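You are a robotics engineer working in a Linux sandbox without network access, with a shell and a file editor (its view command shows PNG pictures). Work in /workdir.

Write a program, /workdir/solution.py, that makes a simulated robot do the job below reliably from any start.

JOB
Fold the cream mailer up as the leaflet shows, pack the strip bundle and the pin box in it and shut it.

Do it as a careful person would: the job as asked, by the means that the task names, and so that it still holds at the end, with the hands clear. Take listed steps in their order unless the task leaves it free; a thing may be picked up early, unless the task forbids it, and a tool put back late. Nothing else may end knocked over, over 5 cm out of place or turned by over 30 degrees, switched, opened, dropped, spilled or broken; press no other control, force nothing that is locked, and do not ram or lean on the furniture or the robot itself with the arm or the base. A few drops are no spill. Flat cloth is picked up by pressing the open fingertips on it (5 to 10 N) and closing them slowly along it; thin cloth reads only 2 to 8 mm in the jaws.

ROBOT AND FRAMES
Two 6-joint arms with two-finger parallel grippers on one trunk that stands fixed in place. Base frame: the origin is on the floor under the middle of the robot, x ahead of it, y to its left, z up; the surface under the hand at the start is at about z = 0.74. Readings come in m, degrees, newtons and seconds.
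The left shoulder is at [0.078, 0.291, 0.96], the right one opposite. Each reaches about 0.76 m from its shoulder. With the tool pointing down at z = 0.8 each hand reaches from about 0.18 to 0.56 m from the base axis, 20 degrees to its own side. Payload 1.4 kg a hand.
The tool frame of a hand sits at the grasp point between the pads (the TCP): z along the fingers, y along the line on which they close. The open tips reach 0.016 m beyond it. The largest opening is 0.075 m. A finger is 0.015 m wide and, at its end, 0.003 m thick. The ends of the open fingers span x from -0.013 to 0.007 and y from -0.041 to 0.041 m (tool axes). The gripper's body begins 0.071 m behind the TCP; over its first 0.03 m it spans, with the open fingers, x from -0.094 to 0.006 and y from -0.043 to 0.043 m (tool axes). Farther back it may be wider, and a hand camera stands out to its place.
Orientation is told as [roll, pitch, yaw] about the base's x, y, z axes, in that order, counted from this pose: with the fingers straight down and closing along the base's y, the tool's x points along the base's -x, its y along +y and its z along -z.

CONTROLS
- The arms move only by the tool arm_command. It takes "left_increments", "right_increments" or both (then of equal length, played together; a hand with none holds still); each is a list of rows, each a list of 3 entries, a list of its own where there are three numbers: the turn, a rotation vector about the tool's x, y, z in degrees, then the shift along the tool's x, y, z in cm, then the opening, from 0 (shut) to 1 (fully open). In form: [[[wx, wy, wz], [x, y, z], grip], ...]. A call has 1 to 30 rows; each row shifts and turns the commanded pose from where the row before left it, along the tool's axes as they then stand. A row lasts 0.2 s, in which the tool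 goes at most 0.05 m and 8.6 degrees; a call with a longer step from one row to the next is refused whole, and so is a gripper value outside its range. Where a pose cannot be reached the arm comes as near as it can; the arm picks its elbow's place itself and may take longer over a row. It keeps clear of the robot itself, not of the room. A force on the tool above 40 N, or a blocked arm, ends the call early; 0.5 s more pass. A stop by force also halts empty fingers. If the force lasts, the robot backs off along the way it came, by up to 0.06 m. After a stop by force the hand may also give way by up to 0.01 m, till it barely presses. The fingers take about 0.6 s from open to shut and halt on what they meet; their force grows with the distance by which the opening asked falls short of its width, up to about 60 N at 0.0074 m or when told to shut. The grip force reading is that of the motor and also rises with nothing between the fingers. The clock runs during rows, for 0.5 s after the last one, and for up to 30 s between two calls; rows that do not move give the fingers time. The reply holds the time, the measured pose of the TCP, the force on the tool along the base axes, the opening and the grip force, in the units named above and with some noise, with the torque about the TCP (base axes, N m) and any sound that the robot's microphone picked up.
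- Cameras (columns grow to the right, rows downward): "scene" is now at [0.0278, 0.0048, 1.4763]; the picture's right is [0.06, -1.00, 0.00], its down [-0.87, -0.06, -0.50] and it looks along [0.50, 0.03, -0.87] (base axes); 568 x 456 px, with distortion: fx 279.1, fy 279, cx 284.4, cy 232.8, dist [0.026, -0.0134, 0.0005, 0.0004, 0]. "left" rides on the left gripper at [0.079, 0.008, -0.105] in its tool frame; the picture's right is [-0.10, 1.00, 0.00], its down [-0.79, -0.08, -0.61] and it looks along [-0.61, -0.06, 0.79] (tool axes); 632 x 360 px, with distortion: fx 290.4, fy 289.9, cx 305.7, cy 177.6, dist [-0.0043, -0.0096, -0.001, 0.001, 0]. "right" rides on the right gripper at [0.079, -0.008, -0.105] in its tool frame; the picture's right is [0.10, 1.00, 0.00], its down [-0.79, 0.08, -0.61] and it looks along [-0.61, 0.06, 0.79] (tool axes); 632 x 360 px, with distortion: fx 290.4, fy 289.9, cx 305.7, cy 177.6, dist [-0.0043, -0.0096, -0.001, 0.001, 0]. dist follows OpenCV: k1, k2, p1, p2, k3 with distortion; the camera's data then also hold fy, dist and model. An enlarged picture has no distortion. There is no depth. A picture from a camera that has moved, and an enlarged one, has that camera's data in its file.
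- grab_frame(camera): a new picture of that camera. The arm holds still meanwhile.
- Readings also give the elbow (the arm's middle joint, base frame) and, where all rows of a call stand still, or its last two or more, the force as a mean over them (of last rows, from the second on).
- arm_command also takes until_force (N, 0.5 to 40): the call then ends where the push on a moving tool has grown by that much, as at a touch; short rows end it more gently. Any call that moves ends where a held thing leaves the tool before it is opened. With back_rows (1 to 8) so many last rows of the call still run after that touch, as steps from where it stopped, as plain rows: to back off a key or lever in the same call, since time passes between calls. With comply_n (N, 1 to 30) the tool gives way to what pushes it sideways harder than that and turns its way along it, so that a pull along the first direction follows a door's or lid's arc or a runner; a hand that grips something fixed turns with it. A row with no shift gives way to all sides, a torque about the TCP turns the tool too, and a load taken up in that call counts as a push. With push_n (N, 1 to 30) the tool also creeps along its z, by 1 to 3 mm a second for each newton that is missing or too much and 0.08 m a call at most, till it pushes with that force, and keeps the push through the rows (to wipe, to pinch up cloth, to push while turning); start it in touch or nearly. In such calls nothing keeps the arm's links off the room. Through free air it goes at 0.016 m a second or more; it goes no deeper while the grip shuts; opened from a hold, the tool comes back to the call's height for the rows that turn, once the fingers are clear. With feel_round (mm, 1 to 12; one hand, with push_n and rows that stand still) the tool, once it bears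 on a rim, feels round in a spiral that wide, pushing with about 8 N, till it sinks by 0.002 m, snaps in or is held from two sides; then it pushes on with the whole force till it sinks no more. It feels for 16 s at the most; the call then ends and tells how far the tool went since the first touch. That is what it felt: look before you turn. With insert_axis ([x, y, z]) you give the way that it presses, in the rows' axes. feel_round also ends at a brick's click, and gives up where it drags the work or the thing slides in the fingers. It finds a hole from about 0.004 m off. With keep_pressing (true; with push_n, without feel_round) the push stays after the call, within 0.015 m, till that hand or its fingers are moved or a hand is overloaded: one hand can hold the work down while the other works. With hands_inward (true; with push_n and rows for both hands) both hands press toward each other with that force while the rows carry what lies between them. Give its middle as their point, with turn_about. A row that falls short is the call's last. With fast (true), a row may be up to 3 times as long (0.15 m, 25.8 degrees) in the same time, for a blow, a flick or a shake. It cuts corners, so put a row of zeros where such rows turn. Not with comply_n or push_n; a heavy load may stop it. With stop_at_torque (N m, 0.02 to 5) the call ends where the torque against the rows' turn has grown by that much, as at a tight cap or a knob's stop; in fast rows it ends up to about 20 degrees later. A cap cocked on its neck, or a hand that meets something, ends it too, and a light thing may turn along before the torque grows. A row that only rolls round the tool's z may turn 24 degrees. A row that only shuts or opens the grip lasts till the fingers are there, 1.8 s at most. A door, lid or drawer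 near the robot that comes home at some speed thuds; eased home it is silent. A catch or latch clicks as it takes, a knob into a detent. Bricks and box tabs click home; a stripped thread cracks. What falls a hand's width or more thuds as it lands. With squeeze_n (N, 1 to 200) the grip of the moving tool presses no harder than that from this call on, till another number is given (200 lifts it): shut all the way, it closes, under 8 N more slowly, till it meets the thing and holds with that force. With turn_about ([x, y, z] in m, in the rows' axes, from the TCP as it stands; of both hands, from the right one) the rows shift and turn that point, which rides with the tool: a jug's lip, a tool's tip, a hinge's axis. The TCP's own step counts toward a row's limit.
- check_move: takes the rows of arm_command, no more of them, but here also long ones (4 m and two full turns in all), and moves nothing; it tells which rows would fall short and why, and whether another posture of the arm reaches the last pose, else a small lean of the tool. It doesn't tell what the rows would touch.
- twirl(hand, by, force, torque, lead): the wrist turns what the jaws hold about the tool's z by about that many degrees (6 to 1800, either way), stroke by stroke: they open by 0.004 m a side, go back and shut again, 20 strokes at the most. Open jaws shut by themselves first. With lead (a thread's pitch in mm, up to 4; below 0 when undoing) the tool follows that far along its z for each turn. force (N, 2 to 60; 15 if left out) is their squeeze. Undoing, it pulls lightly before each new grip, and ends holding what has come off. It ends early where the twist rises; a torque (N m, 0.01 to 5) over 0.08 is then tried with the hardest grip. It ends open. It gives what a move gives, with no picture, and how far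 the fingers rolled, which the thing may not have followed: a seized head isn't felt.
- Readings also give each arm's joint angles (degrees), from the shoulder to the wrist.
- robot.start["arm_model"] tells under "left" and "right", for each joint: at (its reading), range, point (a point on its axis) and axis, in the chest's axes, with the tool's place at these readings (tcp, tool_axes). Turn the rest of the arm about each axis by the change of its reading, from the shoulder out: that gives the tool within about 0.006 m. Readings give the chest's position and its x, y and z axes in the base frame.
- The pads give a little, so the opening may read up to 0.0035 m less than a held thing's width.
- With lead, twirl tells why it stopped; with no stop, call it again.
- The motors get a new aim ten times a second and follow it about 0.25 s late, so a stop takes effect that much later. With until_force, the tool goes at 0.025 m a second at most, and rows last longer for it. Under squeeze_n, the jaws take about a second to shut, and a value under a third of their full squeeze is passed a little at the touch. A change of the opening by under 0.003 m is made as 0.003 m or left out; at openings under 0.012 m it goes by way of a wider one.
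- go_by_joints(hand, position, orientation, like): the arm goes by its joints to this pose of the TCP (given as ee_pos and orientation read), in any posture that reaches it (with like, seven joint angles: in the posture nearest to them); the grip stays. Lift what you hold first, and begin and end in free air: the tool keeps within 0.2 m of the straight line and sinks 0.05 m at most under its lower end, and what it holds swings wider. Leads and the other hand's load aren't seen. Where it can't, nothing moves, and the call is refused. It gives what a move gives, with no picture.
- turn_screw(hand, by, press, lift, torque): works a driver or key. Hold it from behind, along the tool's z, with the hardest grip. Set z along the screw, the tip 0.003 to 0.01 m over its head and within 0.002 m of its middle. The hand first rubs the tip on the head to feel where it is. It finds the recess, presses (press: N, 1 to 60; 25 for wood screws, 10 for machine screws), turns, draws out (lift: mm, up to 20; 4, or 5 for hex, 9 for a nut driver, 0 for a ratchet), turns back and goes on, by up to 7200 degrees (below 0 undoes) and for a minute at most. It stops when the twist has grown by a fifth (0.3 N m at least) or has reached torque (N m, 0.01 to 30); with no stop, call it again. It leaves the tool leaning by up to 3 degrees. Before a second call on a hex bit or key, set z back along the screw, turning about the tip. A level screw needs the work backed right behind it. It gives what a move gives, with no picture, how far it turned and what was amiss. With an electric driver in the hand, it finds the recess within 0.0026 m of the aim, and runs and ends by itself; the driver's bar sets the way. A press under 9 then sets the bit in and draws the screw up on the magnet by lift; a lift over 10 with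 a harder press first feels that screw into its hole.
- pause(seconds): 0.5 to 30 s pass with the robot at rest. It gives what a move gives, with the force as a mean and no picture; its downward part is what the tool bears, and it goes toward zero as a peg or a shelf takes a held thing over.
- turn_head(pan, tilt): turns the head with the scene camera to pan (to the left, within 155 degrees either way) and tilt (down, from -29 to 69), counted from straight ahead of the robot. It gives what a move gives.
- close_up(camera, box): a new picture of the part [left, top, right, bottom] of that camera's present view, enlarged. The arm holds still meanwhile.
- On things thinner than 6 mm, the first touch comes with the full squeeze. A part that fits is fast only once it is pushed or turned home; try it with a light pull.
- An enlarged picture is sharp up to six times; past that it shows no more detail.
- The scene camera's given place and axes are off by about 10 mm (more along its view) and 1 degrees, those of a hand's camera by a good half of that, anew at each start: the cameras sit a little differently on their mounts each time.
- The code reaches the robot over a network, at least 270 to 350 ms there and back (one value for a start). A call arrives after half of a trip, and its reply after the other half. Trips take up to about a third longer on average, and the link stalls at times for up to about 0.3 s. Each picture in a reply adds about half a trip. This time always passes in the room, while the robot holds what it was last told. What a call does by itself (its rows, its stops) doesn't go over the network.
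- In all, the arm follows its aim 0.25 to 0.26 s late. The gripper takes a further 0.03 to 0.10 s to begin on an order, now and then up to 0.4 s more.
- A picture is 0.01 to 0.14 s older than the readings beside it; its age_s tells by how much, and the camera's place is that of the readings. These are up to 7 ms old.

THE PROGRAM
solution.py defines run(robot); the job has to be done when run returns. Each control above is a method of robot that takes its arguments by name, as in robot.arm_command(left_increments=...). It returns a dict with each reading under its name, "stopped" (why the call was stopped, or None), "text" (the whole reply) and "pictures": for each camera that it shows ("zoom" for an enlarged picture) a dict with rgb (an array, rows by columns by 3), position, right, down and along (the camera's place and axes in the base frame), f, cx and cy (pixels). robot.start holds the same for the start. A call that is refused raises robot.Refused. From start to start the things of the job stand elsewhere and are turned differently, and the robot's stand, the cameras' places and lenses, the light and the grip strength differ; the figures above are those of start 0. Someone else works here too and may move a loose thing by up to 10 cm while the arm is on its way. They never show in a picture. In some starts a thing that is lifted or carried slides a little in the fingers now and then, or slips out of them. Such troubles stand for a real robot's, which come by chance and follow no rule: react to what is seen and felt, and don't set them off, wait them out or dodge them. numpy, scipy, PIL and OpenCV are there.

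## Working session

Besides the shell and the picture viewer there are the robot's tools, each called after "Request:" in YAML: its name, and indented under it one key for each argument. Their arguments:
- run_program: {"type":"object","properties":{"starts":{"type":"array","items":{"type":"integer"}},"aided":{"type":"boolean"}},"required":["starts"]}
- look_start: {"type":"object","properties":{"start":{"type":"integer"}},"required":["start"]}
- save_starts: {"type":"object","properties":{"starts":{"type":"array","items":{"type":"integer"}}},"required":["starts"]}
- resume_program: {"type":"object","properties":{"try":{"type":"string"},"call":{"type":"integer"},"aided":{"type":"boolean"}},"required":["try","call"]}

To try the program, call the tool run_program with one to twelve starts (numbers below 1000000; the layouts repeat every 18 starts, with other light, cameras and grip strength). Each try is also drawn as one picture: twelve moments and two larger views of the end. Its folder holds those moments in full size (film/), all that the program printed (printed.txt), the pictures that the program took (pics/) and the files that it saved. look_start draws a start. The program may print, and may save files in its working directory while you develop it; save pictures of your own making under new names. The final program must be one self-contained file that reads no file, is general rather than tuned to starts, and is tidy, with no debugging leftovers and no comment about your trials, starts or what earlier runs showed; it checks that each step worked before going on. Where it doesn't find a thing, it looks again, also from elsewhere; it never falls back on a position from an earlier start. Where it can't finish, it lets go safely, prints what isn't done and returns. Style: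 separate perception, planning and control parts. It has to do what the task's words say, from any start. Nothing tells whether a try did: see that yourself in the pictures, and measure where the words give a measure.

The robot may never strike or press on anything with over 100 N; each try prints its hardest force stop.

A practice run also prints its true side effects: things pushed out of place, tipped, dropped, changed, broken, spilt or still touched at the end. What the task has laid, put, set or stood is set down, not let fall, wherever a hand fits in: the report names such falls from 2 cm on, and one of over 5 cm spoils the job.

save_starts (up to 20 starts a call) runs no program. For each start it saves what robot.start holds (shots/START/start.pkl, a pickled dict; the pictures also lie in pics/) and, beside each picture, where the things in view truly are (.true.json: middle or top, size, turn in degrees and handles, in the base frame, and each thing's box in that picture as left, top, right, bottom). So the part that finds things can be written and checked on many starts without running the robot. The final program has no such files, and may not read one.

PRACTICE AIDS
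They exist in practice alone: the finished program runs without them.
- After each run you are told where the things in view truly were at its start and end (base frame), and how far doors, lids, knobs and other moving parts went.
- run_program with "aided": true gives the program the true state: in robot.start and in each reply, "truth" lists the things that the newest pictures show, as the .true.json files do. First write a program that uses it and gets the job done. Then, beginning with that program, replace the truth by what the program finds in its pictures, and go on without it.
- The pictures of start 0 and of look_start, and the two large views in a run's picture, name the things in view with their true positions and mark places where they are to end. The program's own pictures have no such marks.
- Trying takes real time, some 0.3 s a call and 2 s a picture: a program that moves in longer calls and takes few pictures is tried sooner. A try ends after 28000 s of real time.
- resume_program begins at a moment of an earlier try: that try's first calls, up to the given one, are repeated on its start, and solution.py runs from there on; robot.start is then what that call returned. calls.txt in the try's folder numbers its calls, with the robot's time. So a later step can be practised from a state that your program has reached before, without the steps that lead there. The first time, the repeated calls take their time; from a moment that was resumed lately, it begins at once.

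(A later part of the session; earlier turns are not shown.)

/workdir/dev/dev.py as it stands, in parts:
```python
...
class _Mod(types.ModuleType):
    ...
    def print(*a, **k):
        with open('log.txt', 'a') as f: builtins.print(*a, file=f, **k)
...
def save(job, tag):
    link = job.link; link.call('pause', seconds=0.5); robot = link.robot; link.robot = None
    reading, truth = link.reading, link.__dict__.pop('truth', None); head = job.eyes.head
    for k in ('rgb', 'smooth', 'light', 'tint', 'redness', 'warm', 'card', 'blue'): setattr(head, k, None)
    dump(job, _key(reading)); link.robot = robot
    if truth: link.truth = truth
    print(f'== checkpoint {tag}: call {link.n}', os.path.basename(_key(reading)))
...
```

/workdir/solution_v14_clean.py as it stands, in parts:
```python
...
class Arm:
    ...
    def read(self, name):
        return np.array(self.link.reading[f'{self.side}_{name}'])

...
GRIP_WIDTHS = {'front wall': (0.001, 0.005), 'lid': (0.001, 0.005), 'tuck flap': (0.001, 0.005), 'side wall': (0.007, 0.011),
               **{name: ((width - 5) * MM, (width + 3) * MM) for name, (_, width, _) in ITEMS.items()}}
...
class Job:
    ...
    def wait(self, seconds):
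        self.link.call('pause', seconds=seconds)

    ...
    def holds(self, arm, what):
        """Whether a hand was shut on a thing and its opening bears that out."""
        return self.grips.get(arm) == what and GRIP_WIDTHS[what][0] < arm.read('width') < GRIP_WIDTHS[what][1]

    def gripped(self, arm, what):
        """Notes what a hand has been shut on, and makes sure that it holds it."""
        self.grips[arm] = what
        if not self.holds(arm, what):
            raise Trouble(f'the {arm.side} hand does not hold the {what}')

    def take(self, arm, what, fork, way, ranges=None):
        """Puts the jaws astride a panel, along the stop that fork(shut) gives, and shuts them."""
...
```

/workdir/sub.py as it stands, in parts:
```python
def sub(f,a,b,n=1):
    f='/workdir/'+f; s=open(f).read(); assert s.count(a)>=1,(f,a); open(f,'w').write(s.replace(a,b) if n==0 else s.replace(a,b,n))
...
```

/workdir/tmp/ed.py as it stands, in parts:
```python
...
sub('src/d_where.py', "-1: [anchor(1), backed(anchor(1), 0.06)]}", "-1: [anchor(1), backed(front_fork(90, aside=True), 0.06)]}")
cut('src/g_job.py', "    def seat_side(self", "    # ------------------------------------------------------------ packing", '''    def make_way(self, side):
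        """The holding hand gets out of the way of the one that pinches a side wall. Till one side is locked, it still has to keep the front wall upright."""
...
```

View /workdir/tmp/b.png

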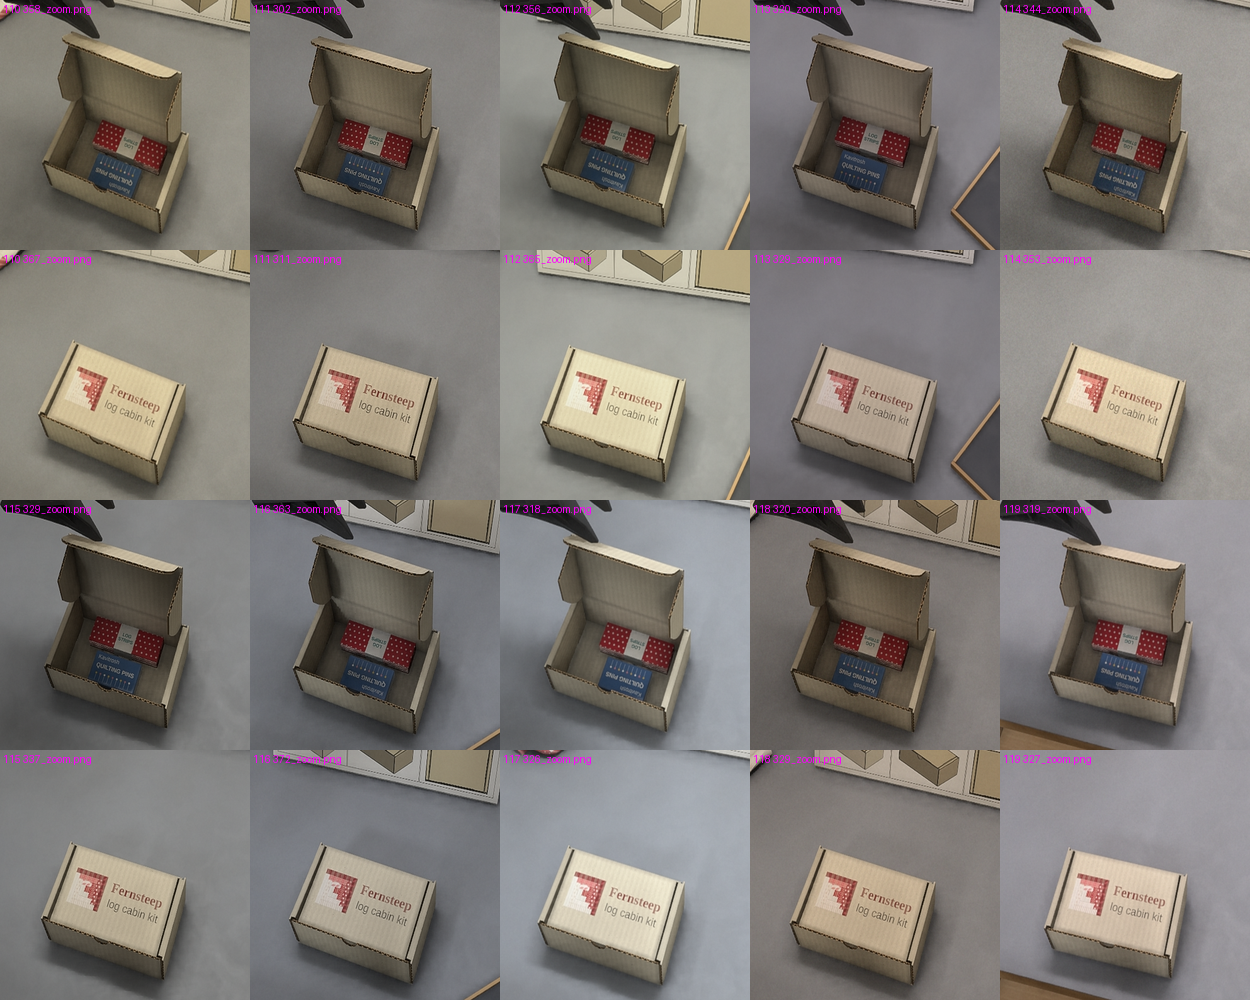

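```bash
cd /workdir && python3 - <<'EOF'
import os
from PIL import Image, ImageDraw
rows=[('094_start110',['276_zoom','284_zoom','291_zoom','292_zoom','300_zoom']),('094_start113',['246_zoom','254_zoom','255_zoom','263_zoom','269_zoom']),
('093_start109',['251_zoom','255_zoom','266_zoom']),('094_start114',['252_zoom','255_zoom','265_zoom']),('094_start119',['220_zoom','223_zoom','233_zoom'])]
items=[(d,f) for d,fs in rows for f in fs]
W=Image.new('RGB',(1300,1040))
for k,(d,f) in enumerate(items):
    im=Image.open(f'runs/{d}/pics/{f}.png').convert('RGB'); w,h=im.size
    im=im.resize((260,int(260*h/w)),Image.LANCZOS)
    ImageDraw.Draw(im).text((3,3),d[-3:]+' '+f,fill=(255,0,255))
    W.paste(im,((k%5)*260,(k//5)*260))
W.save('tmp/b.png')
EOF
```

```text
(no output)
```

View /workdir/tmp/b.png

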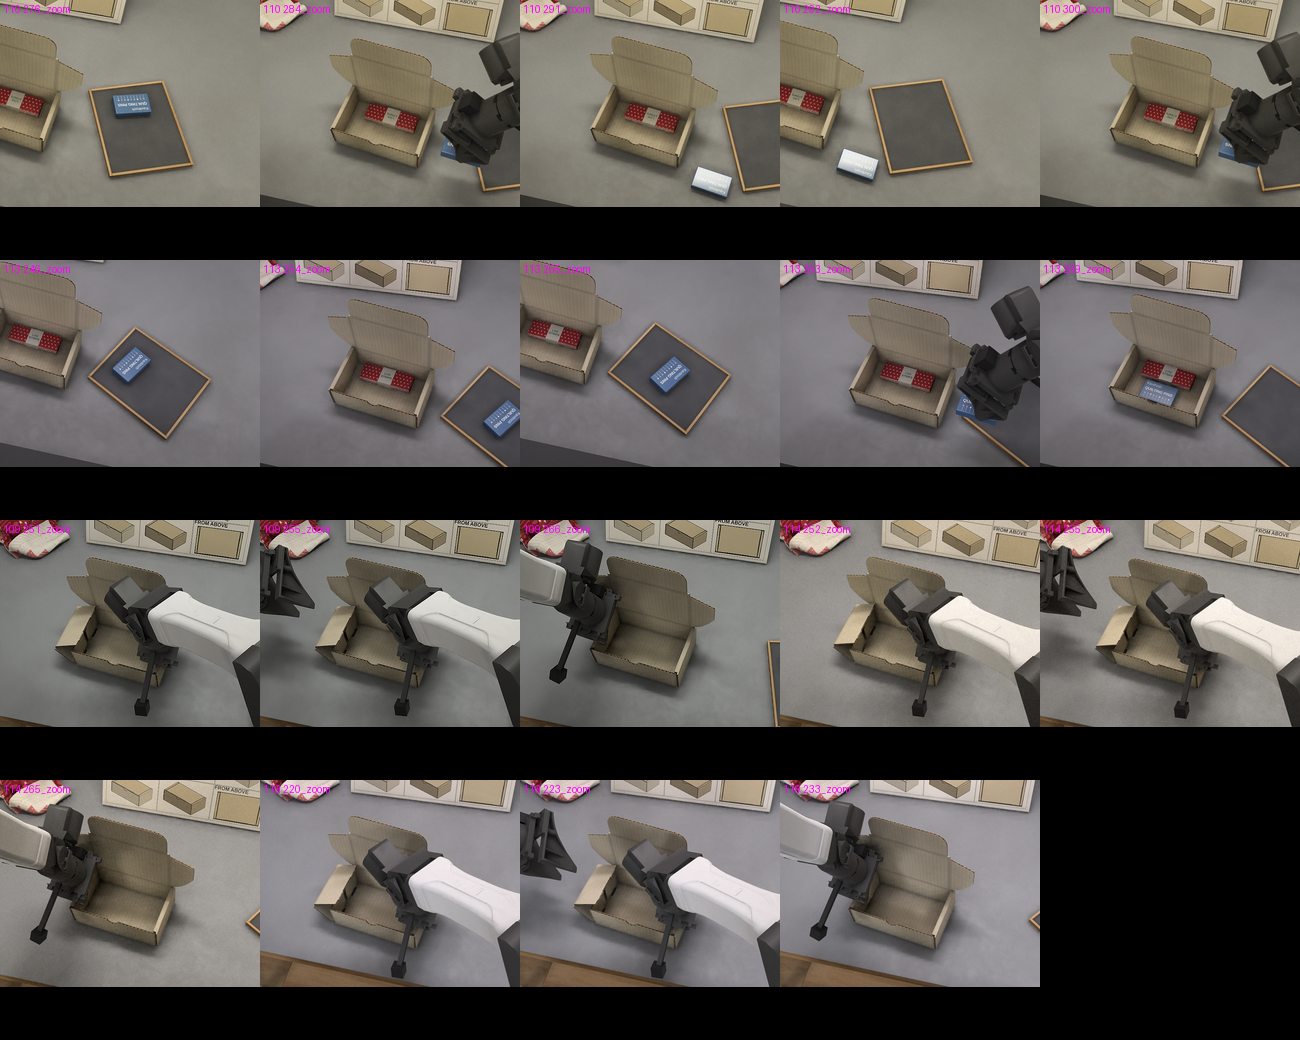

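```bash
cd /workdir && cmp solution.py solution_v14_clean.py && awk '$1>=172 && $1<=196' runs/094_start119/calls.txt | tr '\n' ';'; echo; head -3 runs/094_start119/calls.txt; ls runs/094_start119/pics | grep png | awk -F_ '$1+0>=200 && $1+0<=226' | tr '\n' ' '; grep -h "does not hold the side wall" -A1 runs/08[2-7]_*/log.txt | cut -c1-260 | head -20
```

```text
172 453.9 s arm_command;173 454.2 s close_up;174 454.8 s grab_frame;175 464.7 s arm_command;176 466.0 s arm_command;177 468.6 s arm_command;178 472.5 s arm_command;179 475.6 s arm_command;180 476.0 s close_up;181 482.3 s arm_command;182 485.4 s arm_command;183 485.8 s close_up;184 486.3 s grab_frame;185 492.6 s arm_command;186 495.2 s arm_command;187 498.5 s arm_command;188 505.2 s arm_command;189 508.3 s arm_command;190 510.8 s arm_command;191 512.6 s arm_command;192 513.0 s close_up;193 513.6 s close_up;194 516.9 s arm_command;195 517.3 s close_up;196 520.6 s arm_command;
1 3.1 s arm_command
2 6.0 s arm_command
3 7.6 s turn_head
200_zoom.png 201_left.png 204_zoom.png 205_left.png 212_zoom.png 213_left.png 220_zoom.png 223_zoom.png 224_left.png roll the left wall: the right hand does not hold the side wall
TROUBLE the right hand does not hold the side wall ['attempt:1999', 'roll_side:1787', 'steady:1724', 'take_side:1593', 'take:1582', 'gripped:1574']
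     lid=3 wing+=1 ear_f-=88 ear_b-=88 | [0.414, 0.208, 0.741] -95.0 t0 [0.075, 0.0]
--
roll the left wall: the right hand does not hold the side wall
TROUBLE the right hand does not hold the side wall ['attempt:1999', 'roll_side:1787', 'steady:1724', 'take_side:1593', 'take:1582', 'gripped:1574']
     lid=3 wing+=1 ear_f-=88 ear_b-=88 | [0.425, 0.21, 0.741] -96.0 t0 [0.075, 0.0]
--
roll the left wall: the right hand does not hold the side wall
TROUBLE the right hand does not hold the side wall ['attempt:1999', 'roll_side:1787', 'steady:1724', 'take_side:1593', 'take:1582', 'gripped:1574']
     lid=3 wing+=1 ear_f-=88 ear_b-=87 | [0.448, 0.277, 0.742] -96.0 t0 [0.075, 0.0023]
```

```bash
cd /workdir && cat > solution.py <<'EOF'
def run(robot):
    def show(r):
        print(r['time_s'], 'w', r['left_width'], 'g', r['left_gripper_force'], 'F', r['left_wrist_force'], 'p', r['left_ee_pos'],
              [(t['name'][13:], round(t['now'])) for t in r.get('truth', []) if 'now' in t and 'left' in t['name']])
    show(robot.start)
    for _ in range(2):
        show(robot.pause(seconds=1))
    robot.close_up(camera='scene', box=[180, 100, 400, 300])
    robot.grab_frame(camera='left')
EOF
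```

```text
(no output)
```

Request:
resume_program:
  try: "094_start119"
  call: 177
  aided: true

```text
start 119: the program ran to its end; ended at 474 s after 4 calls; force stops 0; side effects: kit box right side is still touched; kit box right inner is still touched; kit box left side is still touched; kit box left inner is still touched; picture: runs/095_start119/film.png
truly, at the start (base frame, m): cream mailer middle [0.47, 0.144, 0.741], turned -21.0 degrees; strip bundle middle [0.501, -0.158, 0.756], turned -35.0 degrees; cream mailer inside top [0.472, 0.148, 0.743], turned -21.0 degrees; pin box middle [0.449, -0.232, 0.756], turned -42.0 degrees; cream mailer left outer wall middle [0.356, 0.189, 0.741], turned to -0.0 degrees (shut 90.0, open 0.0); cream mailer left wall top middle [0.325, 0.201, 0.741], turned to -0.0 degrees (shut 90.0, open 0.0); cream mailer left inner wall middle [0.295, 0.212, 0.741], turned to -0.0 degrees (shut 90.0, open 0.0); cream mailer left back ear middle [0.394, 0.265, 0.741], turned to 0.0 degrees (shut 90.0, open 0.0); cream mailer left front ear middle [0.333, 0.107, 0.741], turned to -0.0 degrees (shut 90.0, open 0.0); cream mailer back wall middle [0.501, 0.225, 0.741], turned to -0.0 degrees (shut 90.0, open 0.0); cream mailer front wall middle [0.439, 0.065, 0.741], turned to 0.0 degrees (shut 90.0, open 0.0); cream mailer left lid wing middle [0.435, 0.342, 0.741], turned to 0.0 degrees (shut 90.0, open 0.0); cream mailer lid middle [0.532, 0.304, 0.741], turned to -0.0 degrees (shut 90.0, open 0.0); cream mailer right outer wall middle [0.585, 0.1, 0.741], turned to -0.0 degrees (shut 90.0, open 0.0); cream mailer right back ear middle [0.608, 0.182, 0.741], turned to 0.0 degrees (shut 90.0, open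 0.0); cream mailer right front ear middle [0.547, 0.024, 0.741], turned to -0.0 degrees (shut 90.0, open 0.0)
truly, at the end (base frame, m): cream mailer middle [0.425, 0.206, 0.741], turned -97.0 degrees; strip bundle middle [0.501, -0.158, 0.756], turned -35.0 degrees; cream mailer inside top [0.429, 0.205, 0.743], turned -97.0 degrees; pin box middle [0.449, -0.232, 0.756], turned -42.0 degrees; cream mailer right outer wall middle [0.414, 0.113, 0.771], turned to 90.3 degrees (shut 90.0, open 0.0); cream mailer right inner wall middle [0.415, 0.12, 0.773], turned to 100.3 degrees (shut 90.0, open 0.0); cream mailer left inner wall middle [0.436, 0.292, 0.772], turned to 99.1 degrees (shut 90.0, open 0.0); cream mailer left outer wall middle [0.437, 0.299, 0.771], turned to 89.7 degrees (shut 90.0, open 0.0); cream mailer right front ear middle [0.383, 0.12, 0.77], turned to 89.8 degrees (shut 90.0, open 0.0); cream mailer left front ear middle [0.405, 0.299, 0.77], turned to 89.5 degrees (shut 90.0, open 0.0); cream mailer left wall top middle [0.436, 0.295, 0.801], turned to 81.3 degrees (shut 90.0, open 0.0); cream mailer right wall top middle [0.415, 0.117, 0.801], turned to 80.1 degrees (shut 90.0, open 0.0); cream mailer right back ear middle [0.447, 0.113, 0.77], turned to 89.8 degrees (shut 90.0, open 0.0); cream mailer left back ear middle [0.468, 0.291, 0.77], turned to 89.5 degrees (shut 90.0, open 0.0); cream mailer front wall middle [0.369, 0.213, 0.771], turned to 90.1 degrees (shut 90.0, open 0.0); cream mailer left lid wing middle [0.496, 0.302, 0.856], turned to 0.0 degrees (shut 90.0, open 0.0)
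truly, parts that move: cream mailer left outer wall turns from 90 (shut) to 0 (open) degrees: -0 at the start, -0.1 to 90.4 on the way, 89.7 at the end; cream mailer left wall top turns from 90 (shut) to 0 (open) degrees: -0 at the start, -0 to 99 on the way, 81.3 at the end; cream mailer left inner wall turns from 90 (shut) to 0 (open) degrees: -0 at the start, -0 to 99.2 on the way, 99.1 at the end; cream mailer left back ear turns from 90 (shut) to 0 (open) degrees: 0 at the start, -29.3 to 156.2 on the way, 89.5 at the end; cream mailer left front ear turns from 90 (shut) to 0 (open) degrees: -0 at the start, -0 to 167.9 on the way, 89.5 at the end; cream mailer back wall turns from 90 (shut) to 0 (open) degrees: -0 at the start, -0.1 to 148.7 on the way, 88.4 at the end; cream mailer front wall turns from 90 (shut) to 0 (open) degrees: 0 at the start, 0 to 101 on the way, 90.1 at the end; cream mailer left lid wing turns from 90 (shut) to 0 (open) degrees: 0 at the start, 0 to 0 on the way, 0 at the end
468.6 w 0.014 g 36.8 F [-2.6, 0.9, 17.5] p [0.418, 0.2952, 0.7739] [('left inner wall', 99), ('left outer wall', 90), ('left front ear', 92), ('left wall top', 73), ('left back ear', 91), ('left lid wing', 0)]
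470.5 w 0.0086 g 50.8 F [-1.1, -0.3, 18.6] p [0.4183, 0.2979, 0.7719] [('left inner wall', 99), ('left outer wall', 90), ('left front ear', 90), ('left wall top', 81), ('left back ear', 90), ('left lid wing', 0)]
472.3 w 0.0086 g 50.7 F [0.1, 0.1, 17.4] p [0.4183, 0.2979, 0.7719] [('left inner wall', 99), ('left outer wall', 90), ('left front ear', 90), ('left wall top', 81), ('left back ear', 90), ('left lid wing', 0)]
```

```bash
cd /workdir && cp solution_v14_clean.py solution.py && ls runs/$(ls runs | tail -1)/pics | tail
```

```text
221_zoom.json
221_zoom.png
222_left.json
222_left.png
```

```bash
cd /workdir && python3 - <<'EOF'
from sub import *
sub('src/g_job.py', '''        self.grips[arm] = what
        if not self.holds(arm, what):
''', '''        self.grips[arm] = what
        if arm.read('width') >= GRIP_WIDTHS[what][1]:
            self.wait(2)    # the jaws may still be closing
        if not self.holds(arm, what):
''')
EOF
./mk.sh && diff solution_v14_clean.py solution.py; python3 -c "import runpy; runpy.run_path('solution.py')"; cp solution.py solution_v15_clean.py
```

```text
built
1622a1623,1624
>         if arm.read('width') >= GRIP_WIDTHS[what][1]:
>             self.wait(2)    # the jaws may still be closing
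```

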